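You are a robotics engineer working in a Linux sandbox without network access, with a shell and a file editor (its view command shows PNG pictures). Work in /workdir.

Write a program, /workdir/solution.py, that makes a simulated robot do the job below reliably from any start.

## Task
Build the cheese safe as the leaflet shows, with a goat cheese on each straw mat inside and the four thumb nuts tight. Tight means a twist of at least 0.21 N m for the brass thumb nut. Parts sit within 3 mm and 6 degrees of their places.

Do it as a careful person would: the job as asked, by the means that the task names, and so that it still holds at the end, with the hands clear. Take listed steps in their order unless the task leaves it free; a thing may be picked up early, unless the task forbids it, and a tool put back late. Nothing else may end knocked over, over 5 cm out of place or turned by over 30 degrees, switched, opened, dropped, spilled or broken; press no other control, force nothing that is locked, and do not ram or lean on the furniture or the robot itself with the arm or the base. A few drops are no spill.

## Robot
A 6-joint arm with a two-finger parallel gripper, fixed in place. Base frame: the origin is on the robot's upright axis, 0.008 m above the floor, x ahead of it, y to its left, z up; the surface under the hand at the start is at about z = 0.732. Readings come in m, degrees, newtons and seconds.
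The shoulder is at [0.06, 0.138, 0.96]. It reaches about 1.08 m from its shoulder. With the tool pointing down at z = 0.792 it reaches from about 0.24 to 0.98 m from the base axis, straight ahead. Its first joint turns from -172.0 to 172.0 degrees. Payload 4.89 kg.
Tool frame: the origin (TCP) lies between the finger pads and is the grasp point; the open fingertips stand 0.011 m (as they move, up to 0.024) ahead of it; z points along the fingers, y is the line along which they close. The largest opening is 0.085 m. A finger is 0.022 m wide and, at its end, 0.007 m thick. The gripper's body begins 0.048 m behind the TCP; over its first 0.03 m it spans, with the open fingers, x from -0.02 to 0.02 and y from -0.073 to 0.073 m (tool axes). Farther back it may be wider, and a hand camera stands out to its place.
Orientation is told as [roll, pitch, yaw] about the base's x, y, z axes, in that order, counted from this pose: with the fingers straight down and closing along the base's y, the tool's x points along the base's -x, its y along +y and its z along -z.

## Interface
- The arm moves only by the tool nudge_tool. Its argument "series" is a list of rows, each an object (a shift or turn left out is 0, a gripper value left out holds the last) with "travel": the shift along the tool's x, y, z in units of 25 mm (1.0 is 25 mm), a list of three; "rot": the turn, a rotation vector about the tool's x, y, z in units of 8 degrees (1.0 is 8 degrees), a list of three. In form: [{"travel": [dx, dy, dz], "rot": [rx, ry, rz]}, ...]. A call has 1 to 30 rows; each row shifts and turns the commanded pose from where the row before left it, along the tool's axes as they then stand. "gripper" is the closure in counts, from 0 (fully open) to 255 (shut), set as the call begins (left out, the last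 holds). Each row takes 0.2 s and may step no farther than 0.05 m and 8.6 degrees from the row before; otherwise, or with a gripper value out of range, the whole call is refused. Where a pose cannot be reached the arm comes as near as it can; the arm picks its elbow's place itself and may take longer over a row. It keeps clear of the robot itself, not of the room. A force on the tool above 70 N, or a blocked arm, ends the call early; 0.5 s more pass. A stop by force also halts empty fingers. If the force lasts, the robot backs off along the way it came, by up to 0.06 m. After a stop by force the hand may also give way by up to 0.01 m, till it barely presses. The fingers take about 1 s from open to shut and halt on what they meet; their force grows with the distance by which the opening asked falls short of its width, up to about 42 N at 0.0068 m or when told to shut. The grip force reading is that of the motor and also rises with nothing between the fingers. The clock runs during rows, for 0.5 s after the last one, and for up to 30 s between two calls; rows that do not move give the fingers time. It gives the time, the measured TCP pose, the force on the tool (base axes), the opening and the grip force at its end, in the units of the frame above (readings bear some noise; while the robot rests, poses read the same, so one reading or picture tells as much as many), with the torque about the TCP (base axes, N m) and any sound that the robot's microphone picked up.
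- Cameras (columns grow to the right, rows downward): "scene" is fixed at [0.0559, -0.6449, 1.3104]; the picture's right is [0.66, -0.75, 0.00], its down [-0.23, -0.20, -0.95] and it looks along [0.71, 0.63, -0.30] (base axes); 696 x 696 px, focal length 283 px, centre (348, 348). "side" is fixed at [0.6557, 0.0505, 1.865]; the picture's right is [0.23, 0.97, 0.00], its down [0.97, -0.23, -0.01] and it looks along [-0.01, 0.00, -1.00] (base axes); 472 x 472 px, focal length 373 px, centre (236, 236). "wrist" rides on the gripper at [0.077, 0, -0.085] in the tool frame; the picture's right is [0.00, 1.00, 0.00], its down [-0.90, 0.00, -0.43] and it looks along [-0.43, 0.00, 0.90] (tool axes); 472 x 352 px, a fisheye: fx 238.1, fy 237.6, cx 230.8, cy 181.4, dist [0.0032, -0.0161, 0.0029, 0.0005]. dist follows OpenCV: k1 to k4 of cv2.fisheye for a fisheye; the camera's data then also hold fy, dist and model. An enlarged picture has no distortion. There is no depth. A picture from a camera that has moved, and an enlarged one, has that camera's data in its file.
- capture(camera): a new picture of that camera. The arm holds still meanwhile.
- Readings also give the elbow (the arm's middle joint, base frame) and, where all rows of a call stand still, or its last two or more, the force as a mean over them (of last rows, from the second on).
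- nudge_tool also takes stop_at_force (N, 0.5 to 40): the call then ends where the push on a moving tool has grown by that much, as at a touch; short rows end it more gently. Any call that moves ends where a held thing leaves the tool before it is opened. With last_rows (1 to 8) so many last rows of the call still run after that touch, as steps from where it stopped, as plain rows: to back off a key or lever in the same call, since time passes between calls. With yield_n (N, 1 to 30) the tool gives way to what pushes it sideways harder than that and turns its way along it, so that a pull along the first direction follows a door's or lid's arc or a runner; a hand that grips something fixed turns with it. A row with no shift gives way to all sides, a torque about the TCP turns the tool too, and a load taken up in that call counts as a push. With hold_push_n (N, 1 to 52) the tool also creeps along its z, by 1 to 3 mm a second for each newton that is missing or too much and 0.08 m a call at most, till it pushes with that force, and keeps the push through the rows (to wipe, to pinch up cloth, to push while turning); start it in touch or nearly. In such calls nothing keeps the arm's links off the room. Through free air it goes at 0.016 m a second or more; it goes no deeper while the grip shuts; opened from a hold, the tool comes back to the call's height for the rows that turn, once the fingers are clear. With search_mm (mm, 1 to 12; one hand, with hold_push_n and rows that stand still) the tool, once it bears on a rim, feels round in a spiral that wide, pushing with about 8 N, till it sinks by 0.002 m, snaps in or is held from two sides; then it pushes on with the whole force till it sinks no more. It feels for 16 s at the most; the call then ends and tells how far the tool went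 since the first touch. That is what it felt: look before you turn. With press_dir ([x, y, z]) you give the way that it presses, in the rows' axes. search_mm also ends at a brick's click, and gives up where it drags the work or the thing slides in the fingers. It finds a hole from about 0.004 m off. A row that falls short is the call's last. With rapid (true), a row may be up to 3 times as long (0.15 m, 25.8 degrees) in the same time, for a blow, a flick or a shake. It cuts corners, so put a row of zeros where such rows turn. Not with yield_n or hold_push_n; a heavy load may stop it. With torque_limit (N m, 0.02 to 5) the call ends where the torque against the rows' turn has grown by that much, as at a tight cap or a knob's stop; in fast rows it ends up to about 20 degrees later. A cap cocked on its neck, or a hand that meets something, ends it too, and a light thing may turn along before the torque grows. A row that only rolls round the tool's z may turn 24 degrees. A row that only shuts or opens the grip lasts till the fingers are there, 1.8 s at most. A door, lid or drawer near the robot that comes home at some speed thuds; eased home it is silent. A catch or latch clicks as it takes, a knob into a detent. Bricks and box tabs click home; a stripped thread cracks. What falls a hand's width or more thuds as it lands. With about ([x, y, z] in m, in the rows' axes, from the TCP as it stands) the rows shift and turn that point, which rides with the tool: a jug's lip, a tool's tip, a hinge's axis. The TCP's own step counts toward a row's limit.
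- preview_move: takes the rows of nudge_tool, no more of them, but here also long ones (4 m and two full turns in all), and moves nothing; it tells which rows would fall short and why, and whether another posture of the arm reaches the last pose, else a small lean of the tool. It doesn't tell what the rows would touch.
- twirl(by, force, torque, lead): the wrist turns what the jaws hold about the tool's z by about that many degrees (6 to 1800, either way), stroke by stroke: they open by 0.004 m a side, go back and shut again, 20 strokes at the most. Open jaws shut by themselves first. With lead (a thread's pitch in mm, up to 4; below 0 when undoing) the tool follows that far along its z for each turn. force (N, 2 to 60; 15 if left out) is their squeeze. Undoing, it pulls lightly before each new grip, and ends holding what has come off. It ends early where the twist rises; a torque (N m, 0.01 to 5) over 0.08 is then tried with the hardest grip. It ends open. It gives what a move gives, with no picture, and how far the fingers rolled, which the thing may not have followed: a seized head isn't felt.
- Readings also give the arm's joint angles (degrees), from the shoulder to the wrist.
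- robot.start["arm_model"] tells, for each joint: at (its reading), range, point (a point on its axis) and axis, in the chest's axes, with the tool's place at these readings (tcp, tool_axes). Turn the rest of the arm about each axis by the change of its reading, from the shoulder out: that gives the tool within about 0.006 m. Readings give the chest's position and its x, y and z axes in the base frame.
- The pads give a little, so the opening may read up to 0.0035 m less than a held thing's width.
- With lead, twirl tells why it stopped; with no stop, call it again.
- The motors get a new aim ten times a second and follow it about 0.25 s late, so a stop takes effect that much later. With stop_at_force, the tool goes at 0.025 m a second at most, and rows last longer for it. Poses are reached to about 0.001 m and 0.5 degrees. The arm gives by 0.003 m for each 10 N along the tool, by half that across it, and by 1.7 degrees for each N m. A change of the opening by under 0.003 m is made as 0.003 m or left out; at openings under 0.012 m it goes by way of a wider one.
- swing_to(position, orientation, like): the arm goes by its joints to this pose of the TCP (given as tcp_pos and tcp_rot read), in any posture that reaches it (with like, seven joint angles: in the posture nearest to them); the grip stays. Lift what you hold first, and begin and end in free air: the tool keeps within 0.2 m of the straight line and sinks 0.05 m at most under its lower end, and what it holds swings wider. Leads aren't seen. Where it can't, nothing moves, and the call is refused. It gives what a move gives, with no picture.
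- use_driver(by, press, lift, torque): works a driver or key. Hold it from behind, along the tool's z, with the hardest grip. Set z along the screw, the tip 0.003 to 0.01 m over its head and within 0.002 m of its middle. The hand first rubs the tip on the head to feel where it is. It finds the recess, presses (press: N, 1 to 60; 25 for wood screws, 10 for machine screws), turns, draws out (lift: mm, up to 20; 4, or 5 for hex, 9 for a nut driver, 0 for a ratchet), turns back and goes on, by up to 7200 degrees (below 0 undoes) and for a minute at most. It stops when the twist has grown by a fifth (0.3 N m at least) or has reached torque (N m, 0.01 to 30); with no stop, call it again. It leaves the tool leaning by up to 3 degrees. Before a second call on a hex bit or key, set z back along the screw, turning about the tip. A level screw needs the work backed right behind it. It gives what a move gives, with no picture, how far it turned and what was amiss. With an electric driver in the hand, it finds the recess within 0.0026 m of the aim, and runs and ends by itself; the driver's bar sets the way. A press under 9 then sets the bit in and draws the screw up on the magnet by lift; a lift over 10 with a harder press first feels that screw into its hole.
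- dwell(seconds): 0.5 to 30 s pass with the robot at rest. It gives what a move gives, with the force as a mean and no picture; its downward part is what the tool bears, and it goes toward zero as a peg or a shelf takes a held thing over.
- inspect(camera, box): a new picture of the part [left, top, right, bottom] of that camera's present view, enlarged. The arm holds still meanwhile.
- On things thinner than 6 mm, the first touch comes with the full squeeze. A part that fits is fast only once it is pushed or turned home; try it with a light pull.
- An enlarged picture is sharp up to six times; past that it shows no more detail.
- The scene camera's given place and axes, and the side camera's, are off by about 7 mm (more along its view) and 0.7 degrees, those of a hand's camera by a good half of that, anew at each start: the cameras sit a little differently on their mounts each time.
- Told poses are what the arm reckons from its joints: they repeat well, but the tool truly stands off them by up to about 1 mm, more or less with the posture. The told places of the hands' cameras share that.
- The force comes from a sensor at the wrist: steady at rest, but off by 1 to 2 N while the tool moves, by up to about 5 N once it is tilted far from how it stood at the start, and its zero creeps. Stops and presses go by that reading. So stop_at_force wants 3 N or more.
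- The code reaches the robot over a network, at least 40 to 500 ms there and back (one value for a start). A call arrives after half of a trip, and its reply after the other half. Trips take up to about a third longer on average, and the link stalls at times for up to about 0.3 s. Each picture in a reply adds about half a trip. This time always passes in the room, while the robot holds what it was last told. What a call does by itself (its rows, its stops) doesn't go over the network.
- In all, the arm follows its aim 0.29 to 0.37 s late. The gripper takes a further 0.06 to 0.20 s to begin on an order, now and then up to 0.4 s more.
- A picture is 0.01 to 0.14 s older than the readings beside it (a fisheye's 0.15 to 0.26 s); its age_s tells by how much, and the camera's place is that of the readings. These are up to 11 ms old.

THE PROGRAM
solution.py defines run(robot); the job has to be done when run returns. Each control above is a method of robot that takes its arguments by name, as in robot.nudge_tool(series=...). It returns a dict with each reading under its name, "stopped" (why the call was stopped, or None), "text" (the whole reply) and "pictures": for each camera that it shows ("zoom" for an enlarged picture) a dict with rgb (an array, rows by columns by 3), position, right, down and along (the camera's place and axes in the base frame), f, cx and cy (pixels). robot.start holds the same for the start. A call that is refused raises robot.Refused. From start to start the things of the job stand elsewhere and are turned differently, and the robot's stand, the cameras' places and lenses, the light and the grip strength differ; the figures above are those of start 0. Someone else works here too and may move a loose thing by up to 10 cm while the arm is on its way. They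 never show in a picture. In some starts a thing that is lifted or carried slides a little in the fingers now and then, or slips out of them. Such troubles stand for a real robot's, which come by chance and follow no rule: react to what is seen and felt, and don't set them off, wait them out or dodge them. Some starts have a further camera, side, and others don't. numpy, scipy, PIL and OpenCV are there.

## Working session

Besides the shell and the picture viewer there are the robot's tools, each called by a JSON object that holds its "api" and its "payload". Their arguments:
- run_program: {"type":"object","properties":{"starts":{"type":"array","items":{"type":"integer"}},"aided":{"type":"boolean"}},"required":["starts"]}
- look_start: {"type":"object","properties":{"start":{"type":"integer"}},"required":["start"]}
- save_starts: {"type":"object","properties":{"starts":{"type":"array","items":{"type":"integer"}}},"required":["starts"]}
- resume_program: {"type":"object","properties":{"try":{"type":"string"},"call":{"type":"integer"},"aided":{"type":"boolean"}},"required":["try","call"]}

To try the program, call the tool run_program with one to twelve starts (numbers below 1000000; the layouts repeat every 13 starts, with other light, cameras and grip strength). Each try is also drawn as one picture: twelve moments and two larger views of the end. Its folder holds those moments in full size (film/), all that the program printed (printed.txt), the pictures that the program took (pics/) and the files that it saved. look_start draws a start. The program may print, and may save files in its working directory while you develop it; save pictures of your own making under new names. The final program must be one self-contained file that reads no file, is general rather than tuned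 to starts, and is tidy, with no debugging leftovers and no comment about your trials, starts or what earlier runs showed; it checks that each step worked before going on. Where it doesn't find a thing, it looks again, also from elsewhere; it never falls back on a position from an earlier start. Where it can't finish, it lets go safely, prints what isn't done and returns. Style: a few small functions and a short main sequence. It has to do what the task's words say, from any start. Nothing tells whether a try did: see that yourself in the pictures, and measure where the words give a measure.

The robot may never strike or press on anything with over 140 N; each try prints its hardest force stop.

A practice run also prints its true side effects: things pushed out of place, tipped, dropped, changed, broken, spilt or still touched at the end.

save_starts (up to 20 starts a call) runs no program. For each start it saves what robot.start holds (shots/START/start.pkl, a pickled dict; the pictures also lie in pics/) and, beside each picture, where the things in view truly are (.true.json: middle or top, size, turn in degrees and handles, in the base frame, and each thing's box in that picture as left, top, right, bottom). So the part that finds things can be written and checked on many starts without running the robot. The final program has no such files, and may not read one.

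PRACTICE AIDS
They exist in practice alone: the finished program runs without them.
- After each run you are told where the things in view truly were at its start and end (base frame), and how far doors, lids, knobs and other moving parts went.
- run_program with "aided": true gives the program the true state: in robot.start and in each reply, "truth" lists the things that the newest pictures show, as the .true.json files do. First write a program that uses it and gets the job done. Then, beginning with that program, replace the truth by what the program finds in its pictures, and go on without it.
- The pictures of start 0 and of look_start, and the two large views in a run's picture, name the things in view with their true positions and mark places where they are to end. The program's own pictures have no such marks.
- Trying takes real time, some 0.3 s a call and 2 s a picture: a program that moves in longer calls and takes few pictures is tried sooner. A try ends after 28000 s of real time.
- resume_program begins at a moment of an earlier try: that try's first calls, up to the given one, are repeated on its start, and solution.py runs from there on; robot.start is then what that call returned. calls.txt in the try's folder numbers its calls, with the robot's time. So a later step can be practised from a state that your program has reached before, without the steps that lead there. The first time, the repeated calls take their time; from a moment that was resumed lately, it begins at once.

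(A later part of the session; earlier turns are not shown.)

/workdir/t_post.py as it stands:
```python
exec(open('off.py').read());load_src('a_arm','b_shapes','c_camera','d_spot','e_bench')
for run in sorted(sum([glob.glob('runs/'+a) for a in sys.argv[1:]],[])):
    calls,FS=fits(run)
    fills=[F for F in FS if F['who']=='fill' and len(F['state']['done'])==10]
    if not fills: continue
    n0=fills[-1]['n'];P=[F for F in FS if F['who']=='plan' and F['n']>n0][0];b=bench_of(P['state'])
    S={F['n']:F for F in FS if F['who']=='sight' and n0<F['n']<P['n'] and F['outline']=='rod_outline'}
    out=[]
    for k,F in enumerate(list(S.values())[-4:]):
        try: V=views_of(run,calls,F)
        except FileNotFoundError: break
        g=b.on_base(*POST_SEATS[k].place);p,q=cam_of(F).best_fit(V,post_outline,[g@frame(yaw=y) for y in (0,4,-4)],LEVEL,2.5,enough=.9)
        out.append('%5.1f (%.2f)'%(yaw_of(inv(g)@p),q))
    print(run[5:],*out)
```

{"api": "run_program", "payload": {"starts": [222,223,224,225,226,227,228,229,230,231,232,233]}}

```text
start 222: the program ran to its end; ended at 1831 s after 595 calls; force stops 0; side effects: none; picture: runs/039_start222/film.png
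truly, at the start (base frame, m): grooved post middle [0.497, 0.201, 0.798], turned -133.0 degrees; grooved post middle [0.701, 0.247, 0.798], turned -44.0 degrees; grooved post middle [0.649, 0.325, 0.798], turned 151.0 degrees; grooved post middle [0.547, 0.347, 0.798], turned 116.0 degrees; short mesh panel middle [0.824, 0.337, 0.806], turned -129.0 degrees; short mesh panel middle [0.857, 0.31, 0.806], turned -129.0 degrees; long mesh panel middle [0.89, 0.283, 0.806], turned -129.0 degrees; long mesh panel middle [0.923, 0.257, 0.806], turned -129.0 degrees; round goat cheese middle [0.89, 0.094, 0.759], turned 94.0 degrees; round goat cheese middle [0.433, -0.143, 0.759], turned -67.0 degrees; cheese safe roof middle [0.742, -0.191, 0.763], turned 152.0 degrees; brass thumb nut middle [0.478, 0.373, 0.751], turned 109.0 degrees; brass thumb nut middle [0.548, 0.281, 0.751], turned -64.0 degrees; brass thumb nut middle [0.801, 0.028, 0.751], turned -78.0 degrees; brass thumb nut middle [0.448, 0.1, 0.751], turned 158.0 degrees
truly, at the end (base frame, m): grooved post middle [0.631, 0.196, 0.817], turned -103.0 degrees; grooved post middle [0.76, 0.167, 0.817], turned 167.0 degrees; grooved post middle [0.721, -0.001, 0.817], turned 78.0 degrees; grooved post middle [0.592, 0.028, 0.817], turned -13.0 degrees; short mesh panel middle [0.695, 0.181, 0.816], turned 167.0 degrees; short mesh panel middle [0.656, 0.013, 0.816], turned 167.0 degrees; long mesh panel middle [0.611, 0.111, 0.816], turned -103.0 degrees; long mesh panel middle [0.74, 0.083, 0.816], turned -103.0 degrees; round goat cheese middle [0.667, 0.06, 0.777], turned 148.0 degrees; round goat cheese middle [0.685, 0.135, 0.777], turned -44.0 degrees; cheese safe roof middle [0.676, 0.097, 0.892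], turned -103.0 degrees; brass thumb nut middle [0.721, -0.001, 0.891], turned -3.0 degrees; brass thumb nut middle [0.593, 0.028, 0.891], turned -12.0 degrees; brass thumb nut middle [0.759, 0.166, 0.891], turned 144.0 degrees; brass thumb nut middle [0.631, 0.196, 0.891], turned -157.0 degrees; cheese safe base middle [0.676, 0.097, 0.817], turned -103.0 degrees
Trying again: the thumb nut is not as it seemed.
Trying again: a part slipped out of the fingers.
The cheese safe is built.

start 223: the program ran to its end; ended at 2000 s after 469 calls; force stops 0; side effects: none; picture: runs/039_start223/film.png
truly, at the start (base frame, m): grooved post middle [0.487, 0.536, 0.798], turned -95.0 degrees; grooved post middle [0.398, 0.589, 0.798], turned 29.0 degrees; grooved post middle [0.326, 0.537, 0.798], turned -147.0 degrees; grooved post middle [0.542, 0.787, 0.798], turned 89.0 degrees; short mesh panel middle [0.574, 0.593, 0.805], turned -64.0 degrees; short mesh panel middle [0.61, 0.611, 0.805], turned -64.0 degrees; long mesh panel middle [0.647, 0.629, 0.805], turned -64.0 degrees; long mesh panel middle [0.684, 0.648, 0.805], turned -64.0 degrees; round goat cheese middle [0.397, 0.408, 0.759], turned -149.0 degrees; round goat cheese middle [0.386, 0.16, 0.759], turned 16.0 degrees; cheese safe roof middle [0.758, 0.14, 0.763], turned -157.0 degrees; brass thumb nut middle [0.268, 0.528, 0.752], turned 138.0 degrees; brass thumb nut middle [0.412, 0.497, 0.752], turned 109.0 degrees; brass thumb nut middle [0.733, 0.431, 0.752], turned 50.0 degrees; brass thumb nut middle [0.812, 0.436, 0.752], turned -27.0 degrees
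truly, at the end (base frame, m): grooved post middle [0.65, 0.315, 0.815], turned 97.0 degrees; grooved post middle [0.522, 0.3, 0.815], turned 7.0 degrees; grooved post middle [0.503, 0.466, 0.815], turned -83.0 degrees; grooved post middle [0.631, 0.482, 0.815], turned -173.0 degrees; short mesh panel middle [0.568, 0.474, 0.815], turned -174.0 degrees; short mesh panel middle [0.585, 0.308, 0.815], turned -174.0 degrees; long mesh panel middle [0.512, 0.384, 0.815], turned -83.0 degrees; long mesh panel middle [0.641, 0.398, 0.815], turned -83.0 degrees; round goat cheese middle [0.581, 0.354, 0.777], turned -105.0 degrees; round goat cheese middle [0.572, 0.428, 0.777], turned 31.0 degrees; cheese safe roof middle [0.576, 0.392, 0.889], turned -83.0 degrees; brass thumb nut middle [0.504, 0.466, 0.887], turned 155.0 degrees; brass thumb nut middle [0.523, 0.301, 0.887], turned 155.0 degrees; brass thumb nut middle [0.65, 0.316, 0.887], turned -23.0 degrees; brass thumb nut middle [0.63, 0.481, 0.887], turned 9.0 degrees; panel stand middle [0.629, 0.62, 0.756], turned -64.0 degrees
The cheese safe is built.

start 224: the program ran to its end; ended at 1660 s after 466 calls; force stops 0; side effects: none; picture: runs/039_start224/film.png
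truly, at the start (base frame, m): grooved post middle [0.515, 0.444, 0.797], turned -56.0 degrees; grooved post middle [0.428, 0.454, 0.797], turned 28.0 degrees; grooved post middle [0.384, 0.519, 0.797], turned -171.0 degrees; grooved post middle [0.463, 0.565, 0.797], turned 102.0 degrees; short mesh panel middle [0.596, 0.501, 0.805], turned -72.0 degrees; short mesh panel middle [0.638, 0.514, 0.805], turned -72.0 degrees; long mesh panel middle [0.68, 0.528, 0.805], turned -72.0 degrees; long mesh panel middle [0.721, 0.541, 0.805], turned -72.0 degrees; round goat cheese middle [0.455, 0.042, 0.757], turned 120.0 degrees; round goat cheese middle [0.337, 0.171, 0.757], turned -42.0 degrees; cheese safe roof middle [0.73, -0.068, 0.761], turned -81.0 degrees; brass thumb nut middle [0.775, 0.348, 0.749], turned 168.0 degrees; brass thumb nut middle [0.402, 0.308, 0.749], turned -175.0 degrees; brass thumb nut middle [0.428, 0.243, 0.749], turned 12.0 degrees; brass thumb nut middle [0.781, 0.26, 0.749], turned 31.0 degrees; panel stand middle [0.659, 0.521, 0.753], turned -72.0 degrees
truly, at the end (base frame, m): grooved post middle [0.687, 0.207, 0.816], turned 95.0 degrees; grooved post middle [0.535, 0.372, 0.816], turned -84.0 degrees; grooved post middle [0.551, 0.195, 0.816], turned 5.0 degrees; grooved post middle [0.67, 0.383, 0.816], turned -174.0 degrees; short mesh panel middle [0.602, 0.377, 0.815], turned -175.0 degrees; short mesh panel middle [0.619, 0.202, 0.815], turned -175.0 degrees; long mesh panel middle [0.543, 0.284, 0.815], turned -85.0 degrees; long mesh panel middle [0.678, 0.296, 0.815], turned -84.0 degrees; round goat cheese middle [0.614, 0.251, 0.775], turned -153.0 degrees; round goat cheese middle [0.607, 0.33, 0.775], turned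 -43.0 degrees; cheese safe roof middle [0.611, 0.29, 0.894], turned 95.0 degrees; brass thumb nut middle [0.67, 0.384, 0.892], turned 20.0 degrees; brass thumb nut middle [0.552, 0.195, 0.892], turned 165.0 degrees; brass thumb nut middle [0.536, 0.372, 0.892], turned -7.0 degrees; brass thumb nut middle [0.687, 0.208, 0.892], turned -109.0 degrees; panel stand middle [0.659, 0.521, 0.753], turned -72.0 degrees
The cheese safe is built.

start 225: the program ran to its end; ended at 1667 s after 464 calls; force stops 0; side effects: none; picture: runs/039_start225/film.png
truly, at the start (base frame, m): grooved post middle [0.441, 0.425, 0.789], turned -99.0 degrees; grooved post middle [0.523, 0.482, 0.789], turned 1.0 degrees; grooved post middle [0.508, 0.554, 0.789], turned -142.0 degrees; grooved post middle [0.591, 0.584, 0.789], turned 92.0 degrees; short mesh panel middle [0.676, 0.616, 0.796], turned -121.0 degrees; short mesh panel middle [0.713, 0.595, 0.796], turned -121.0 degrees; long mesh panel middle [0.749, 0.573, 0.796], turned -121.0 degrees; long mesh panel middle [0.785, 0.551, 0.796], turned -121.0 degrees; round goat cheese middle [0.418, 0.318, 0.75], turned 57.0 degrees; round goat cheese middle [0.442, 0.026, 0.75], turned -7.0 degrees; cheese safe roof middle [0.778, 0.007, 0.754], turned 13.0 degrees; brass thumb nut middle [0.775, 0.432, 0.742], turned -126.0 degrees; brass thumb nut middle [0.444, 0.628, 0.742], turned -22.0 degrees; brass thumb nut middle [0.409, 0.471, 0.742], turned 178.0 degrees; brass thumb nut middle [0.382, 0.185, 0.742], turned -15.0 degrees
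truly, at the end (base frame, m): grooved post middle [0.565, 0.405, 0.807], turned -88.0 degrees; grooved post middle [0.572, 0.233, 0.807], turned 3.0 degrees; grooved post middle [0.704, 0.238, 0.807], turned 91.0 degrees; grooved post middle [0.696, 0.409, 0.807], turned -177.0 degrees; short mesh panel middle [0.631, 0.407, 0.807], turned -179.0 degrees; short mesh panel middle [0.638, 0.236, 0.807], turned -178.0 degrees; long mesh panel middle [0.569, 0.319, 0.807], turned -87.0 degrees; long mesh panel middle [0.7, 0.323, 0.807], turned -87.0 degrees; round goat cheese middle [0.636, 0.283, 0.768], turned 104.0 degrees; round goat cheese middle [0.633, 0.359, 0.768], turned -14.0 degrees; cheese safe roof middle [0.634, 0.321, 0.883], turned 92.0 degrees; brass thumb nut middle [0.697, 0.41, 0.881], turned -111.0 degrees; brass thumb nut middle [0.703, 0.238, 0.881], turned -97.0 degrees; brass thumb nut middle [0.572, 0.233, 0.881], turned 135.0 degrees; brass thumb nut middle [0.566, 0.405, 0.881], turned -28.0 degrees; cheese safe base middle [0.635, 0.321, 0.808], turned -88.0 degrees
The cheese safe is built.

start 226: the program ran to its end; ended at 1731 s after 469 calls; force stops 0; side effects: none; picture: runs/039_start226/film.png
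truly, at the start (base frame, m): grooved post middle [0.729, 0.148, 0.797], turned -101.0 degrees; grooved post middle [0.65, 0.213, 0.797], turned -39.0 degrees; grooved post middle [0.802, 0.172, 0.797], turned 161.0 degrees; grooved post middle [0.767, 0.392, 0.797], turned 78.0 degrees; short mesh panel middle [0.898, 0.252, 0.804], turned -123.0 degrees; short mesh panel middle [0.933, 0.229, 0.804], turned -123.0 degrees; long mesh panel middle [0.967, 0.206, 0.804], turned -123.0 degrees; long mesh panel middle [1.002, 0.184, 0.804], turned -123.0 degrees; round goat cheese middle [0.589, 0.132, 0.758], turned 31.0 degrees; round goat cheese middle [0.529, 0.002, 0.758], turned -151.0 degrees; cheese safe roof middle [0.877, -0.284, 0.762], turned -92.0 degrees; brass thumb nut middle [0.915, -0.123, 0.751], turned -169.0 degrees; brass thumb nut middle [0.634, 0.295, 0.751], turned 171.0 degrees; brass thumb nut middle [0.776, 0.258, 0.751], turned -115.0 degrees; brass thumb nut middle [0.546, -0.196, 0.751], turned 80.0 degrees
truly, at the end (base frame, m): grooved post middle [0.685, -0.071, 0.814], turned -13.0 degrees; grooved post middle [0.724, 0.093, 0.814], turned -103.0 degrees; grooved post middle [0.811, -0.101, 0.814], turned 77.0 degrees; grooved post middle [0.849, 0.063, 0.814], turned 166.0 degrees; short mesh panel middle [0.787, 0.078, 0.814], turned 166.0 degrees; short mesh panel middle [0.748, -0.086, 0.814], turned 167.0 degrees; long mesh panel middle [0.705, 0.011, 0.814], turned -103.0 degrees; long mesh panel middle [0.83, -0.02, 0.814], turned 77.0 degrees; round goat cheese middle [0.759, -0.041, 0.776], turned 107.0 degrees; round goat cheese middle [0.776, 0.034, 0.776], turned -133.0 degrees; cheese safe roof middle [0.767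, -0.004, 0.889], turned 77.0 degrees; brass thumb nut middle [0.849, 0.063, 0.887], turned -24.0 degrees; brass thumb nut middle [0.686, -0.071, 0.887], turned -43.0 degrees; brass thumb nut middle [0.811, -0.1, 0.887], turned 60.0 degrees; brass thumb nut middle [0.724, 0.093, 0.887], turned -73.0 degrees; cheese safe base middle [0.768, -0.004, 0.815], turned -103.0 degrees
The cheese safe is built.

start 227: the program ran to its end; ended at 2190 s after 497 calls; force stops 0; side effects: none; picture: runs/039_start227/film.png
truly, at the start (base frame, m): grooved post middle [0.526, 0.13, 0.799], turned -135.0 degrees; grooved post middle [0.606, 0.253, 0.799], turned -10.0 degrees; grooved post middle [0.523, 0.368, 0.799], turned 139.0 degrees; grooved post middle [0.629, 0.394, 0.799], turned 62.0 degrees; short mesh panel middle [0.696, 0.327, 0.806], turned -105.0 degrees; short mesh panel middle [0.738, 0.316, 0.806], turned -105.0 degrees; long mesh panel middle [0.781, 0.304, 0.806], turned -105.0 degrees; long mesh panel middle [0.823, 0.292, 0.806], turned -105.0 degrees; round goat cheese middle [0.864, 0.035, 0.758], turned 144.0 degrees; round goat cheese middle [0.447, -0.235, 0.758], turned -150.0 degrees; cheese safe roof middle [0.742, -0.26, 0.762], turned 159.0 degrees; brass thumb nut middle [0.865, 0.226, 0.75], turned 141.0 degrees; brass thumb nut middle [0.493, 0.201, 0.75], turned 125.0 degrees; brass thumb nut middle [0.486, -0.066, 0.75], turned 4.0 degrees; brass thumb nut middle [0.573, 0.183, 0.75], turned 79.0 degrees; cheese safe base middle [0.677, 0.061, 0.818], turned -104.0 degrees
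truly, at the end (base frame, m): grooved post middle [0.632, 0.163, 0.817], turned -104.0 degrees; grooved post middle [0.721, -0.043, 0.817], turned 76.0 degrees; grooved post middle [0.588, -0.01, 0.817], turned -14.0 degrees; grooved post middle [0.765, 0.13, 0.817], turned 166.0 degrees; short mesh panel middle [0.699, 0.146, 0.817], turned 166.0 degrees; short mesh panel middle [0.655, -0.026, 0.817], turned 166.0 degrees; long mesh panel middle [0.61, 0.076, 0.817], turned -104.0 degrees; long mesh panel middle [0.743, 0.044, 0.817], turned -104.0 degrees; round goat cheese middle [0.668, 0.022, 0.777], turned -127.0 degrees; round goat cheese middle [0.687, 0.099, 0.777], turned -40.0 degrees; cheese safe roof middle [0.676, 0.06, 0.896], turned -104.0 degrees; brass thumb nut middle [0.764, 0.13, 0.894], turned 42.0 degrees; brass thumb nut middle [0.589, -0.009, 0.894], turned 4.0 degrees; brass thumb nut middle [0.632, 0.163, 0.894], turned -124.0 degrees; brass thumb nut middle [0.721, -0.043, 0.894], turned -93.0 degrees; cheese safe base middle [0.677, 0.06, 0.818], turned -104.0 degrees
The cheese safe is built.

start 228: the program ran to its end; ended at 2377 s after 863 calls; force stops 0; side effects: none; picture: runs/039_start228/film.png
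truly, at the start (base frame, m): grooved post middle [0.419, 0.469, 0.791], turned -57.0 degrees; grooved post middle [0.35, 0.568, 0.791], turned 2.0 degrees; grooved post middle [0.367, 0.615, 0.791], turned -174.0 degrees; grooved post middle [0.38, 0.701, 0.791], turned 68.0 degrees; short mesh panel middle [0.489, 0.652, 0.798], turned -107.0 degrees; short mesh panel middle [0.526, 0.64, 0.798], turned -107.0 degrees; long mesh panel middle [0.563, 0.628, 0.798], turned -107.0 degrees; long mesh panel middle [0.6, 0.617, 0.798], turned -107.0 degrees; round goat cheese middle [0.72, 0.339, 0.755], turned 45.0 degrees; round goat cheese middle [0.377, 0.209, 0.755], turned -121.0 degrees; cheese safe roof middle [0.685, 0.167, 0.759], turned 77.0 degrees; brass thumb nut middle [0.318, 0.402, 0.748], turned -152.0 degrees; brass thumb nut middle [0.73, 0.554, 0.748], turned -53.0 degrees; brass thumb nut middle [0.372, 0.524, 0.748], turned 137.0 degrees; brass thumb nut middle [0.752, 0.427, 0.748], turned -51.0 degrees
truly, at the end (base frame, m): grooved post middle [0.48, 0.49, 0.808], turned -90.0 degrees; grooved post middle [0.481, 0.332, 0.808], turned -5.0 degrees; grooved post middle [0.601, 0.332, 0.808], turned 89.0 degrees; grooved post middle [0.6, 0.488, 0.808], turned 179.0 degrees; short mesh panel middle [0.541, 0.489, 0.808], turned 179.0 degrees; short mesh panel middle [0.541, 0.331, 0.808], turned -180.0 degrees; long mesh panel middle [0.481, 0.411, 0.808], turned -89.0 degrees; long mesh panel middle [0.601, 0.41, 0.808], turned -90.0 degrees; round goat cheese middle [0.541, 0.376, 0.772], turned 83.0 degrees; round goat cheese middle [0.541, 0.446, 0.772], turned -128.0 degrees; cheese safe roof middle [0.541, 0.411, 0.877], turned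 90.0 degrees; brass thumb nut middle [0.481, 0.489, 0.876], turned -20.0 degrees; brass thumb nut middle [0.601, 0.489, 0.876], turned 50.0 degrees; brass thumb nut middle [0.48, 0.332, 0.876], turned -94.0 degrees; brass thumb nut middle [0.601, 0.332, 0.876], turned 90.0 degrees; leaflet middle [0.892, 0.518, 0.873], turned -81.0 degrees
Trying again: a part slipped out of the fingers.
Trying again: a part slipped out of the fingers.
Trying again: a part slipped out of the fingers.
Trying again: the long panel is not seen in the hand.
Trying again: a part slipped out of the fingers.
The cheese safe is built.

start 229: the program ran to its end; ended at 3265 s after 822 calls; force stops 0; side effects: none; picture: runs/039_start229/film.png
truly, at the start (base frame, m): grooved post middle [0.502, 0.444, 0.795], turned -104.0 degrees; grooved post middle [0.455, 0.482, 0.795], turned -8.0 degrees; grooved post middle [0.534, 0.526, 0.795], turned 164.0 degrees; grooved post middle [0.523, 0.594, 0.795], turned 83.0 degrees; short mesh panel middle [0.676, 0.542, 0.802], turned -109.0 degrees; short mesh panel middle [0.714, 0.529, 0.802], turned -109.0 degrees; long mesh panel middle [0.752, 0.516, 0.802], turned -109.0 degrees; long mesh panel middle [0.79, 0.503, 0.802], turned -109.0 degrees; round goat cheese middle [0.427, 0.198, 0.758], turned -36.0 degrees; round goat cheese middle [0.371, 0.017, 0.758], turned 125.0 degrees; cheese safe roof middle [0.747, -0.058, 0.762], turned 14.0 degrees; brass thumb nut middle [0.399, 0.323, 0.751], turned -155.0 degrees; brass thumb nut middle [0.47, 0.359, 0.751], turned 14.0 degrees; brass thumb nut middle [0.524, -0.056, 0.751], turned 58.0 degrees; brass thumb nut middle [0.357, 0.189, 0.751], turned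 -170.0 degrees; cheese slate middle [0.542, 0.061, 0.746], turned 85.0 degrees
truly, at the end (base frame, m): grooved post middle [0.575, 0.192, 0.812], turned -5.0 degrees; grooved post middle [0.59, 0.353, 0.812], turned -90.0 degrees; grooved post middle [0.699, 0.181, 0.812], turned 85.0 degrees; grooved post middle [0.714, 0.342, 0.812], turned 175.0 degrees; short mesh panel middle [0.652, 0.348, 0.812], turned 175.0 degrees; short mesh panel middle [0.637, 0.186, 0.812], turned 175.0 degrees; long mesh panel middle [0.583, 0.273, 0.812], turned -96.0 degrees; long mesh panel middle [0.707, 0.261, 0.812], turned -95.0 degrees; round goat cheese middle [0.642, 0.231, 0.775], turned 49.0 degrees; round goat cheese middle [0.648, 0.303, 0.775], turned 159.0 degrees; cheese safe roof middle [0.644, 0.267, 0.884], turned 85.0 degrees; brass thumb nut middle [0.575, 0.192, 0.882], turned 16.0 degrees; brass thumb nut middle [0.713, 0.343, 0.882], turned -175.0 degrees; brass thumb nut middle [0.699, 0.181, 0.882], turned 121.0 degrees; brass thumb nut middle [0.59, 0.353, 0.882], turned 38.0 degrees; cheese safe base middle [0.644, 0.267, 0.813], turned -95.0 degrees
Trying again: a part slipped out of the fingers.
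Trying again: a part slipped out of the fingers.
Trying again: the long panel is not as it seemed.
Trying again: a part slipped out of the fingers.
Trying again: a part slipped out of the fingers.
Trying again: a part slipped out of the fingers.
Trying again: a part slipped out of the fingers.
The cheese safe is built.

start 230: the program ran to its end; ended at 1669 s after 523 calls; force stops 0; side effects: none; picture: runs/039_start230/film.png
truly, at the start (base frame, m): grooved post middle [0.524, 0.418, 0.793], turned -90.0 degrees; grooved post middle [0.417, 0.445, 0.793], turned -16.0 degrees; grooved post middle [0.423, 0.507, 0.793], turned 172.0 degrees; grooved post middle [0.427, 0.563, 0.793], turned 77.0 degrees; short mesh panel middle [0.577, 0.522, 0.8], turned -76.0 degrees; short mesh panel middle [0.617, 0.532, 0.8], turned -76.0 degrees; long mesh panel middle [0.658, 0.542, 0.8], turned -76.0 degrees; long mesh panel middle [0.698, 0.552, 0.8], turned -76.0 degrees; round goat cheese middle [0.387, 0.042, 0.754], turned 29.0 degrees; round goat cheese middle [0.481, 0.089, 0.758], turned -104.0 degrees; cheese safe roof middle [0.741, -0.061, 0.758], turned -142.0 degrees; brass thumb nut middle [0.469, 0.18, 0.747], turned -50.0 degrees; brass thumb nut middle [0.411, 0.184, 0.747], turned 83.0 degrees; brass thumb nut middle [0.753, 0.143, 0.747], turned -39.0 degrees; brass thumb nut middle [0.43, 0.356, 0.747], turned 124.0 degrees
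truly, at the end (base frame, m): grooved post middle [0.676, 0.168, 0.811], turned 89.0 degrees; grooved post middle [0.549, 0.339, 0.811], turned -91.0 degrees; grooved post middle [0.546, 0.171, 0.811], turned -1.0 degrees; grooved post middle [0.679, 0.337, 0.811], turned 180.0 degrees; short mesh panel middle [0.614, 0.339, 0.81], turned 179.0 degrees; short mesh panel middle [0.611, 0.169, 0.81], turned 179.0 degrees; long mesh panel middle [0.549, 0.255, 0.81], turned -91.0 degrees; long mesh panel middle [0.677, 0.253, 0.81], turned -91.0 degrees; round goat cheese middle [0.614, 0.291, 0.772], turned 16.0 degrees; round goat cheese middle [0.611, 0.216, 0.772], turned -98.0 degrees; cheese safe roof middle [0.612, 0.253, 0.885], turned -91.0 degrees; brass thumb nut middle [0.547, 0.171, 0.883], turned 16.0 degrees; brass thumb nut middle [0.55, 0.339, 0.883], turned 178.0 degrees; brass thumb nut middle [0.678, 0.337, 0.883], turned 25.0 degrees; brass thumb nut middle [0.675, 0.169, 0.883], turned -170.0 degrees; cheese safe base middle [0.613, 0.254, 0.811], turned -91.0 degrees
Trying again: the cheese is not as it seemed.
Trying again: a part slipped out of the fingers.
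The cheese safe is built.

start 231: the program ran to its end; ended at 1516 s after 474 calls; force stops 0; side effects: none; picture: runs/039_start231/film.png
truly, at the start (base frame, m): grooved post middle [0.599, 0.362, 0.796], turned -81.0 degrees; grooved post middle [0.574, 0.42, 0.796], turned 34.0 degrees; grooved post middle [0.487, 0.489, 0.796], turned 163.0 degrees; grooved post middle [0.696, 0.67, 0.796], turned 133.0 degrees; short mesh panel middle [0.744, 0.516, 0.803], turned -94.0 degrees; short mesh panel middle [0.783, 0.513, 0.803], turned -94.0 degrees; long mesh panel middle [0.822, 0.51, 0.803], turned -94.0 degrees; long mesh panel middle [0.862, 0.507, 0.803], turned -94.0 degrees; round goat cheese middle [0.478, 0.108, 0.759], turned 166.0 degrees; round goat cheese middle [0.901, 0.316, 0.759], turned 120.0 degrees; cheese safe roof middle [0.893, -0.019, 0.763], turned -12.0 degrees; brass thumb nut middle [0.654, 0.575, 0.752], turned -105.0 degrees; brass thumb nut middle [0.507, 0.187, 0.752], turned -1.0 degrees; brass thumb nut middle [0.557, 0.358, 0.752], turned 18.0 degrees; brass thumb nut middle [0.554, 0.206, 0.752], turned 152.0 degrees
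truly, at the end (base frame, m): grooved post middle [0.695, 0.182, 0.812], turned 8.0 degrees; grooved post middle [0.816, 0.2, 0.812], turned 98.0 degrees; grooved post middle [0.672, 0.34, 0.812], turned -82.0 degrees; grooved post middle [0.793, 0.358, 0.812], turned -172.0 degrees; short mesh panel middle [0.733, 0.349, 0.812], turned -172.0 degrees; short mesh panel middle [0.756, 0.191, 0.812], turned -172.0 degrees; long mesh panel middle [0.684, 0.26, 0.812], turned -81.0 degrees; long mesh panel middle [0.805, 0.278, 0.812], turned 98.0 degrees; round goat cheese middle [0.75, 0.234, 0.776], turned 93.0 degrees; round goat cheese middle [0.74, 0.306, 0.776], turned 83.0 degrees; cheese safe roof middle [0.744, 0.27, 0.883], turned 98.0 degrees; brass thumb nut middle [0.793, 0.357, 0.881], turned 146.0 degrees; brass thumb nut middle [0.672, 0.34, 0.881], turned -110.0 degrees; brass thumb nut middle [0.816, 0.2, 0.881], turned -91.0 degrees; brass thumb nut middle [0.695, 0.182, 0.881], turned 75.0 degrees; cheese safe base middle [0.744, 0.27, 0.813], turned -82.0 degrees
Trying again: the cheese is not as it seemed.
The cheese safe is built.

start 232: the program ran to its end; ended at 1615 s after 464 calls; force stops 0; side effects: none; picture: runs/039_start232/film.png
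truly, at the start (base frame, m): grooved post middle [0.705, 0.322, 0.791], turned -84.0 degrees; grooved post middle [0.619, 0.316, 0.791], turned 16.0 degrees; grooved post middle [0.563, 0.325, 0.791], turned -161.0 degrees; grooved post middle [0.725, 0.41, 0.791], turned 68.0 degrees; short mesh panel middle [0.804, 0.297, 0.799], turned -95.0 degrees; short mesh panel middle [0.847, 0.293, 0.799], turned -95.0 degrees; long mesh panel middle [0.89, 0.29, 0.799], turned -95.0 degrees; long mesh panel middle [0.933, 0.286, 0.799], turned -95.0 degrees; round goat cheese middle [0.497, 0.055, 0.751], turned 178.0 degrees; round goat cheese middle [0.644, -0.119, 0.758], turned 109.0 degrees; cheese safe roof middle [0.893, -0.217, 0.755], turned 161.0 degrees; brass thumb nut middle [0.575, 0.017, 0.743], turned 103.0 degrees; brass thumb nut middle [0.458, 0.244, 0.743], turned 13.0 degrees; brass thumb nut middle [0.702, 0.271, 0.743], turned 157.0 degrees; brass thumb nut middle [0.667, -0.234, 0.743], turned 117.0 degrees
truly, at the end (base frame, m): grooved post middle [0.803, -0.001, 0.809], turned 85.0 degrees; grooved post middle [0.669, 0.009, 0.809], turned -4.0 degrees; grooved post middle [0.682, 0.185, 0.809], turned -94.0 degrees; grooved post middle [0.816, 0.174, 0.809], turned 175.0 degrees; short mesh panel middle [0.749, 0.18, 0.809], turned 176.0 degrees; short mesh panel middle [0.737, 0.004, 0.809], turned 176.0 degrees; long mesh panel middle [0.675, 0.098, 0.809], turned -95.0 degrees; long mesh panel middle [0.81, 0.088, 0.809], turned 86.0 degrees; round goat cheese middle [0.746, 0.131, 0.769], turned 154.0 degrees; round goat cheese middle [0.739, 0.052, 0.769], turned -126.0 degrees; cheese safe roof middle [0.742, 0.092, 0.887],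 turned -95.0 degrees; brass thumb nut middle [0.669, 0.009, 0.885], turned 77.0 degrees; brass thumb nut middle [0.683, 0.184, 0.885], turned -15.0 degrees; brass thumb nut middle [0.816, 0.174, 0.885], turned -141.0 degrees; brass thumb nut middle [0.803, -0.001, 0.885], turned -138.0 degrees; panel stand middle [0.868, 0.291, 0.748], turned -95.0 degrees
The cheese safe is built.

start 233: the program ran to its end; ended at 1937 s after 552 calls; force stops 0; side effects: none; picture: runs/039_start233/film.png
truly, at the start (base frame, m): grooved post middle [0.569, 0.391, 0.786], turned -82.0 degrees; grooved post middle [0.578, 0.451, 0.786], turned 6.0 degrees; grooved post middle [0.496, 0.439, 0.786], turned 177.0 degrees; grooved post middle [0.563, 0.606, 0.786], turned 117.0 degrees; short mesh panel middle [0.657, 0.459, 0.794], turned -61.0 degrees; short mesh panel middle [0.694, 0.48, 0.794], turned -61.0 degrees; long mesh panel middle [0.731, 0.5, 0.794], turned -61.0 degrees; long mesh panel middle [0.769, 0.521, 0.794], turned -61.0 degrees; round goat cheese middle [0.494, 0.127, 0.747], turned -38.0 degrees; round goat cheese middle [0.496, 0.215, 0.747], turned -113.0 degrees; cheese safe roof middle [0.809, -0.071, 0.751], turned -74.0 degrees; brass thumb nut middle [0.549, 0.286, 0.739], turned 10.0 degrees; brass thumb nut middle [0.489, 0.385, 0.739], turned 52.0 degrees; brass thumb nut middle [0.54, -0.001, 0.739], turned -170.0 degrees; brass thumb nut middle [0.832, 0.257, 0.739], turned 67.0 degrees; cheese safe base middle [0.694, 0.243, 0.805], turned -83.0 degrees
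truly, at the end (base frame, m): grooved post middle [0.639, 0.15, 0.805], turned 7.0 degrees; grooved post middle [0.769, 0.166, 0.805], turned 97.0 degrees; grooved post middle [0.619, 0.321, 0.805], turned -83.0 degrees; grooved post middle [0.749, 0.337, 0.805], turned -173.0 degrees; short mesh panel middle [0.684, 0.329, 0.804], turned 7.0 degrees; short mesh panel middle [0.703, 0.158, 0.804], turned 7.0 degrees; long mesh panel middle [0.629, 0.236, 0.804], turned 97.0 degrees; long mesh panel middle [0.759, 0.252, 0.804], turned 97.0 degrees; round goat cheese middle [0.69, 0.282, 0.765], turned 27.0 degrees; round goat cheese middle [0.698, 0.205, 0.765], turned -29.0 degrees; cheese safe roof middle [0.694, 0.244, 0.88], turned 97.0 degrees; brass thumb nut middle [0.639, 0.15, 0.879], turned -43.0 degrees; brass thumb nut middle [0.769, 0.166, 0.879], turned -36.0 degrees; brass thumb nut middle [0.618, 0.321, 0.879], turned 134.0 degrees; brass thumb nut middle [0.749, 0.337, 0.879], turned 100.0 degrees; leaflet middle [1.016, 0.366, 0.863], turned -75.0 degrees
Trying again: a part slipped out of the fingers.
The cheese safe is built.
```

```bash
cd /workdir && python3 t_post.py '039_*'; for s in 228 229; do python3 rec.py "039_start$s" 95 900 -v | grep -E "==|sight post|TROUBLE|fill (short|long|roof)|probe [2-9]" | cut -c1-100; done
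```

```text
039_start222   0.0 (0.97)   0.0 (0.93)   0.9 (0.89)  -0.0 (0.95)
039_start223  -0.0 (0.95)  -0.3 (0.91)  -0.1 (0.90)   0.3 (0.95)
039_start224   0.5 (0.86)   0.2 (0.91)  -0.1 (0.95)   0.4 (0.94)
039_start225  -0.3 (0.94)   1.0 (0.95)  -0.9 (0.90)   0.5 (0.91)
039_start226  -0.3 (1.00)  -0.3 (0.91)  -0.1 (0.94)  -0.5 (0.94)
039_start227  -0.1 (0.91)  -0.0 (0.93)   0.2 (0.93)  -0.5 (0.86)
039_start228  -0.1 (0.93)  -5.2 (0.91)  -0.4 (0.94)  -0.3 (0.94)
039_start229   4.6 (0.93)  -0.1 (0.90)   0.0 (0.97)   0.1 (0.94)
039_start230   0.6 (0.89)  -0.9 (0.96)   0.1 (0.84)   1.5 (0.89)
039_start231  -0.1 (0.91)  -0.7 (0.97)  -0.1 (0.99)   0.0 (0.88)
039_start232   0.0 (0.95)   0.5 (0.95)  -0.6 (0.90)  -0.4 (0.94)
039_start233  -0.0 (0.94)  -0.3 (0.96)   0.3 (0.95)  -0.0 (0.96)
== 039_start228
110 TROUBLE a part slipped out of the fingers (720 335 794|-0.3 -0.6 58)
190 sight post (0.6 -0.8 -0.6|0.0 0.0 -0.0) 0.91 
220 sight post (0.7 -0.5 -0.2|0.0 -0.0 0.3) 0.91 
249 sight post (0.3 1.0 -1.2|-0.0 0.0 0.1) 0.95 
279 sight post (-0.9 -0.1 -0.5|-0.0 0.0 -0.5) 0.94 
279 fill short panel 6
285 sight post (0.6 0.2 -0.9|-0.0 0.0 -0.1) 0.86 
287 sight post (-0.1 0.6 -0.3|0.0 -0.0 -0.6) 0.97 
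311 fill short panel 7
317 sight post (0.4 0.3 -1.0|-0.0 0.0 -0.0) 0.96 
319 sight post (-0.3 -0.8 -0.5|0.0 -0.0 0.2) 0.95 
343 probe 2 (-0.7 0.4 108|-0.1 -0.1 0.2) F[-0.4 -1.4 -0.5] 
350 probe 3 (-0.8 -0.8 105|0.1 0.0 -0.1) F[ 0.1 -1.6 2. ] 
360 probe 4 (0.6 -0.0 93|-0.1 0.1 -0.0) F[-0.3 -1.5 0.2] 
366 fill long panel 8
372 sight post (-0.1 -0.5 -0.6|0.0 0.0 0.2) 0.95 
374 sight post (0.8 0.2 -1.7|-0.0 -0.0 -0.0) 0.95 
385 TROUBLE a part slipped out of the fingers (556 604 1012|0.3 -0.1 72)
403 fill long panel 8
413 sight post (-0.7 -0.6 -1.1|0.0 -0.0 0.1) 0.91 
415 sight post (0.8 0.0 -0.7|-0.0 -0.0 -0.1) 0.88 
461 probe 2 (-0.2 0.6 101|-0.1 0.3 0.0) F[-1.2 -0.6 0.7] 
474 probe 3 (-2.9 -0.6 102|-0.2 0.4 -0.2) F[-5.2 0.3 2.7] 
481 probe 4 (-0.2 0.7 107|0.1 0.8 0.2) F[-4.2 -0.2 1.9] 
493 probe 5 (-0.2 0.5 92|0.2 -0.1 0.1) F[-1.6 -1. 0.7] 
504 probe 6 (1.4 -0.7 92|-0.4 0.2 0.4) F[-2.1 -0.7 0.8] 
508 TROUBLE the long panel is not seen in the hand (489 396 985|-1.8 -13.8 100)
526 fill long panel 8
544 sight post (0.5 0.4 -1.1|-0.0 0.0 -4.5) 0.89 
546 sight post (-0.4 0.4 -0.7|-0.0 0.0 -0.6) 0.86 
599 probe 2 (0.1 0.3 106|0.0 0.1 0.3) F[-1.9 -0.8 1.2] 
606 probe 3 (0.4 -0.5 105|0.1 -0.0 -0.1) F[-2.1 -0.4 0.5] 
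613 probe 4 (0.6 0.8 106|0.1 -0.3 0.4) F[-1.8 -0.1 1.6] 
620 probe 5 (-1.0 -0.0 106|0.1 -0.2 -0.2) F[-1.4 -0.4 0.7] 
628 probe 6 (0.0 -0.4 92|-0.0 0.2 -0.2) F[-1.2 -0.4 0.1] 
634 fill long panel 9
640 sight post (0.2 0.6 -0.7|-0.0 0.0 3.2) 0.94 
642 sight post (-0.1 0.2 -0.7|-0.0 0.0 0.3) 0.97 
666 fill roof 10
764 TROUBLE a part slipped out of the fingers (626 347 954|0.3 0.0 5.5)
== 039_start229
110 sight post (0.4 0.2 -0.3|-0.0 -0.0 -0.1) 0.94 
125 TROUBLE a part slipped out of the fingers (575 192 1017|-0.5 0.1 85)
177 sight post (-0.7 -0.2 -0.3|0.0 -0.0 0.1) 0.96 
211 sight post (-0.3 -0.5 -0.8|-0.0 -0.0 0.1) 0.91 
226 TROUBLE a part slipped out of the fingers (700 361 1016|0.1 -0.1 78)
311 sight post (0.2 0.7 0.3|-0.0 0.0 -0.3) 0.84 
311 fill short panel 6
317 sight post (0.6 0.5 -0.5|-0.0 -0.0 -0.1) 0.91 
319 sight post (0.5 0.4 -0.3|0.0 0.0 -0.4) 0.93 
345 fill short panel 7
351 sight post (-0.4 -0.3 -0.3|-0.0 0.0 0.2) 0.91 
353 sight post (-0.5 -0.2 -0.0|-0.0 -0.0 -0.0) 0.95 
377 fill long panel 8
383 sight post (-0.4 -0.3 -0.6|0.0 -0.0 -0.1) 0.99 
385 sight post (0.6 0.3 0.5|-0.0 0.0 0.0) 0.93 
410 fill long panel 9
416 sight post (-0.6 0.4 0.2|0.0 -0.0 -0.1) 0.91 
418 sight post (-0.1 -0.3 -0.6|-0.0 0.0 0.2) 0.93 
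424 TROUBLE the long panel is not as it seemed (778 484 890|-0.2 0.0 71)
426 fill long panel 9
432 sight post (-0.6 0.4 0.6|0.0 -0.0 -0.1) 0.82 
434 sight post (-0.2 -0.4 -0.4|-0.0 0.0 0.3) 0.81 
463 fill roof 10
482 TROUBLE a part slipped out of the fingers (734 -17.5 966|-0.3 -0.1 22)
500 fill roof 10
529 TROUBLE a part slipped out of the fingers (716 46 966|-0.2 0.1 36)
547 fill roof 10
653 TROUBLE a part slipped out of the fingers (523 -56 962|0.1 0.0 -87)
769 TROUBLE a part slipped out of the fingers (471 359 798|-0.1 0.4 33)
```

```bash
cd /workdir && python3 rec.py "039_start229" 418 463 -v | cut -c1-130; python3 rec.py "039_start228" 385 666 -v | grep -v "sight rod\|track\|STOP \['stopped in row" | cut -c1-130
```

```text
== 039_start229
418 sight post (-0.1 -0.3 -0.6|-0.0 0.0 0.2) 0.93 
418 grooves -0.26 -0.39 -0.14 span 149.65
420 plan 1 (777 484 850|180 -0.0 -109) (-24 0.0 -5.0|180 0.0 180) 6 False
424 take long panel (784 507 854|0.3 0.2 71) (0.1 0.2 -0.5|0.3 0.2 0.1) 0.67 
424 TROUBLE the long panel is not as it seemed (778 484 890|-0.2 0.0 71)
426 fill long panel 9
428 sight rod (-0.1 0.1 0.3|0.0 -0.0 -0.0) 0.99 
430 sight rod (-0.1 0.0 0.1|-0.0 -0.0 -0.0) 1.00 
430 track (645 267 761|-0.1 0.0 85)
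432 sight post (-0.6 0.4 0.6|0.0 -0.0 -0.1) 0.82 
434 sight post (-0.2 -0.4 -0.4|-0.0 0.0 0.3) 0.81 
434 grooves -0.30 -0.46 -0.09 span 149.76
442 examine long panel (784 507 855|0.8 0.1 71) 0.79 
442 plan 2 (776 484 850|179 -0.1 -109) (-24 0.0 -5.0|180 0.0 180) 6 False
447 down True (-0.5 -0.7 -0.1|-0.2 0.4 0.0) [-0.1 0.2 0.9]
448 shut 0.0055 0.0057 23.3 [-0.1 0.1 0.9]
452 in hand (-0.8 0.0 3.1|0.1 1.5 -0.1) 0.97
455 line (-0.3 -0.3 110|-0.1 -0.1 -0.3) F[0.3 0. 0.4] 
457 probe 1 (-0.4 -0.1 95|0.0 -0.1 -0.3) F[0.1 0.4 0.3] 
459 [nudge_tool] STOP ['stopped in row 23: force']
459 lower (0.3 -0.3 -2.4|-0.1 -0.4 -0.2) F[ 0.9 -0.1 1.4] 
463 sight long panel (-0.0 -0.8 0.8|0.0 -0.0 -0.2) 1.00 
463 fill roof 10
== 039_start228
385 TROUBLE a part slipped out of the fingers (556 604 1012|0.3 -0.1 72)
395 fallen long panel ['0.76', '0.76', '0.76', '0.75', '0.75'] ['(545 598 770|88 0.7 89)']
395 candidate (545 598 768|90 0.7 89) 0.98
403 examine long panel (545 598 767|90 0.4 88) 0.83 
403 fill long panel 8
405 sight cheese (2.2 0.0 -0.8|0.0 0.0 -1.2) 0.92 
407 sight cheese (0.8 -0.6 -0.7|-0.0 0.0 2.7) 0.86 
413 sight post (-0.7 -0.6 -1.1|0.0 -0.0 0.1) 0.91 
415 sight post (0.8 0.0 -0.7|-0.0 -0.0 -0.1) 0.88 
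415 grooves 0.73 -0.35 -0.28 span 149.76
423 examine long panel (545 598 767|90 0.2 89) 0.83 
423 plan 255 (446 581 776|-125 -0.2 -91) (-19.5 0.0 4.1|180 0.0 180) 21 (374 367 842|0.0 0.0 60)
429 down True (0.4 0.0 0.2|0.1 0.2 -0.3) [-1. -2.6 1.6]
430 shut 0.017 0.0208 19.8 [-1.7 -4.2 6.2]
431 levered 0.0056 [-0.4 -3.1 2.3] 
435 in hand (3.0 0.8 -10.6|0.4 -1.8 0.1) 0.92
437 in hand (0.6 0.0 -2.4|0.0 -0.2 0.0) 0.99
439 put (-0.0 0.7 11.2|0.2 -0.3 -0.0) F[-1.6 -1.2 0.1] 
439 plan 1 (362 346 848|180 0.3 -120) (-23 -0.0 -4.5|180 0.0 180) 6 False
442 shut 0.0056 0.0056 18.7 [ 0.5 -1.3 0.5]
446 in hand (2.0 0.6 -1.9|0.2 -1.5 0.1) 0.93
449 line (-3.2 -0.3 108|-0.2 0.6 0.1) F[-14.4 1. 11.7] 
450 probe 1 (-3.4 0.0 104|0.0 0.7 -0.0) F[-1.8 0.4 1.8] 
453 in hand (6.5 -0.2 8.2|0.2 -12.6 -1.2) 0.82
455 in hand (-0.5 -0.1 2.3|0.0 3.1 0.1) 0.82
457 in hand (0.4 0.1 -1.9|0.0 -0.8 0.0) 0.78
460 line (-0.1 0.4 107|-0.1 0.2 0.0) F[-2.1 0.9 0.3] 
461 probe 2 (-0.2 0.6 101|-0.1 0.3 0.0) F[-1.2 -0.6 0.7] 
464 in hand (3.9 -0.3 -0.5|0.1 -5.2 -0.3) 0.82
466 in hand (3.7 0.0 0.1|-0.0 3.6 0.1) 0.90
468 in hand (-0.4 -0.1 2.0|-0.0 3.3 0.1) 0.82
470 in hand (1.1 0.3 -7.2|-0.1 8.2 1.2) 0.82
473 line (-1.1 -0.3 107|-0.4 0.2 -0.2) F[-14.1 -0.1 11.7] 
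474 probe 3 (-2.9 -0.6 102|-0.2 0.4 -0.2) F[-5.2 0.3 2.7] 
477 in hand (0.3 0.1 -1.7|-0.0 0.6 0.0) 0.85
480 line (-1.1 -0.7 110|-0.1 0.2 0.2) F[-12.5 -0.4 10. ] 
481 probe 4 (-0.2 0.7 107|0.1 0.8 0.2) F[-4.2 -0.2 1.9] 
484 in hand (7.7 0.2 4.2|-0.0 7.9 0.1) 0.82
486 in hand (5.2 -1.5 14.0|0.5 2.5 1.5) 0.70
488 in hand (0.0 -0.4 -0.7|0.1 1.4 0.5) 0.62
491 line (0.4 0.9 106|0.2 -0.1 0.1) F[-1.4 -0.6 1.1] 
493 probe 5 (-0.2 0.5 92|0.2 -0.1 0.1) F[-1.6 -1. 0.7] 
494 lower (-0.4 0.1 71|0.1 -0.4 0.1) F[-1.6 -0.6 0. ] 
497 in hand (-4.5 -0.4 -0.6|-2.0 3.4 -0.1) 0.61
499 in hand (-0.0 -0.1 1.5|0.1 0.0 0.1) 0.64
502 line (-0.1 0.2 107|-0.4 0.2 0.4) F[-1.4 0.1 0.8] 
504 probe 6 (1.4 -0.7 92|-0.4 0.2 0.4) F[-2.1 -0.7 0.8] 
505 lower (-0.4 -0.6 62|-0.3 0.2 0.4) F[-2.4 -0.6 0.6] 
508 in hand (2.5 0.1 -7.1|-0.9 -2.9 0.6) 0.58
508 TROUBLE the long panel is not seen in the hand (489 396 985|-1.8 -13.8 100)
513 in hand (-7.7 -0.0 -4.3|0.1 2.3 0.7) 0.63
515 in hand (-2.0 -0.1 1.2|-0.1 1.3 -0.0) 0.68
517 put (-0.0 0.8 25|-0.0 0.0 0.0) F[-1.3 -0.9 1.5] 
518 lower (0.1 0.7 25|-0.0 -0.1 0.0) F[-0.6 -1. 1.4] 
519 [nudge_tool] STOP ['the tool went since the first touch: [0, 0.0024, -0.0172]', 'stopped in row 1: it sank and bears again, or
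519 search (2.0 1.5 7.6|0.1 0.0 -1.7) F[-0.9 -1.6 1.1] 
520 lower (2.1 1.4 7.6|0.2 -0.1 -1.7) F[-1. -1.8 1.3] 
521 [nudge_tool] ['the tool went since the first touch: [-0.0002, -0.0019, -0.0027]']
521 search (1.4 0.4 4.8|-0.0 -0.6 -3.4) F[-0.3 -0.4 10.5] 
522 lower (1.7 0.2 4.2|-0.1 -0.7 -2.9) F[-0.9 -1.8 1.3] 
526 fill long panel 8
538 fallen base ['0.58', '0.58', '0.57', '0.57', '0.57'] ['(541 411 758|-0.8 0.4 -90)']
538 seek base (540 411 758|0.1 -0.1 90) 0.7389380530973452
544 sight post (0.5 0.4 -1.1|-0.0 0.0 -4.5) 0.89 
546 sight post (-0.4 0.4 -0.7|-0.0 0.0 -0.6) 0.86 
546 grooves -0.38 0.76 0.34 span 149.96
554 examine long panel (489 653 765|-179 -0.6 73) 0.52 
562 fallen long panel ['0.68', '0.68', '0.68', '0.68', '0.67'] ['(497 691 850|-2.5 -0.7 73)']
562 candidate (497 691 848|-2.2 0.3 73) 0.88
570 examine long panel (497 691 848|-2.2 0.2 73) 0.91 
578 examine long panel (497 691 848|-2.2 0.2 73) 0.90 
578 plan 2 (490 669 844|-178 -0.2 -107) (-23 0.0 -4.5|-180 0.0 -180) 6 False
583 down True (-0.3 -0.0 -0.4|0.0 -0.3 0.1) [ 0. -1.3 0.2]
584 shut 0.0056 0.0056 17.7 [ 0.9 -1.5 0.2]
588 in hand (1.9 -0.2 -4.1|0.1 -0.5 0.7) 0.86
591 line (-0.1 1.0 107|-0.2 0.3 0.3) F[-2.1 -0.6 -0.1] 
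592 probe 1 (0.5 0.9 105|-0.2 -0.0 0.4) F[-1.7 -0.6 -0.2] 
595 in hand (0.6 -0.2 -0.6|-0.0 -0.3 0.1) 0.84
598 line (0.2 0.2 107|0.0 0.2 0.3) F[-1.9 -0.8 0.5] 
599 probe 2 (0.1 0.3 106|0.0 0.1 0.3) F[-1.9 -0.8 1.2] 
602 in hand (0.2 -0.1 -0.1|-0.1 -0.1 -0.1) 0.87
605 line (0.4 0.4 107|0.1 0.1 -0.1) F[-1.9 0.1 0.2] 
606 probe 3 (0.4 -0.5 105|0.1 -0.0 -0.1) F[-2.1 -0.4 0.5] 
609 in hand (-0.1 0.3 -0.2|0.1 -0.1 0.1) 0.88
612 line (0.2 0.6 107|0.1 -0.1 0.4) F[-2.1 -0.3 0.5] 
613 probe 4 (0.6 0.8 106|0.1 -0.3 0.4) F[-1.8 -0.1 1.6] 
616 in hand (-0.0 -0.1 -0.0|0.0 -0.2 0.0) 0.86
619 line (-0.5 0.2 107|0.1 -0.3 -0.2) F[-1.3 -0.5 -0.1] 
620 probe 5 (-1.0 -0.0 106|0.1 -0.2 -0.2) F[-1.4 -0.4 0.7] 
623 in hand (-0.5 -0.2 1.3|0.1 1.6 0.1) 0.87
626 line (0.1 -0.0 107|-0.0 0.1 -0.2) F[-1.8 -0.8 0.3] 
628 probe 6 (0.0 -0.4 92|-0.0 0.2 -0.2) F[-1.2 -0.4 0.1] 
630 lower (-0.9 -0.5 4.4|-0.0 0.1 -0.3) F[-2.3 -1. 0.7] 
634 sight long panel (-0.2 0.1 0.7|0.0 -0.0 0.9) 0.98 
634 fill long panel 9
640 sight post (0.2 0.6 -0.7|-0.0 0.0 3.2) 0.94 
642 sight post (-0.1 0.2 -0.7|-0.0 0.0 0.3) 0.97 
642 grooves -0.37 -0.04 -0.25 span 149.45
644 plan 1 (593 594 845|-180 -0.0 -107) (-23 0.0 -4.5|180 0.0 180) 6 False
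648 take long panel (600 616 849|0.1 -1.6 73) (-0.4 -0.2 -0.3|0.1 -1.6 0.0) 1.00 
650 down True (0.1 0.7 0.6|-0.2 0.0 0.1) [ 0.6 -0.8 0. ]
651 shut 0.0056 0.0056 18.0 [ 0.7 -1.2 0.1]
655 in hand (-0.6 -1.0 3.7|-0.3 0.1 0.5) 0.89
658 line (0.4 -0.5 107|-0.4 -0.2 0.1) F[-1.2 -0.8 0.3] 
660 probe 1 (0.3 -0.5 92|-0.4 -0.2 0.1) F[-2.2 0.2 0.1] 
662 lower (0.8 -0.8 -3.9|-0.4 -0.1 0.1) F[-0.9 -0.8 1.2] 
666 sight long panel (-0.8 0.0 -0.6|-0.0 0.0 0.4) 0.86 
666 fill roof 10
```

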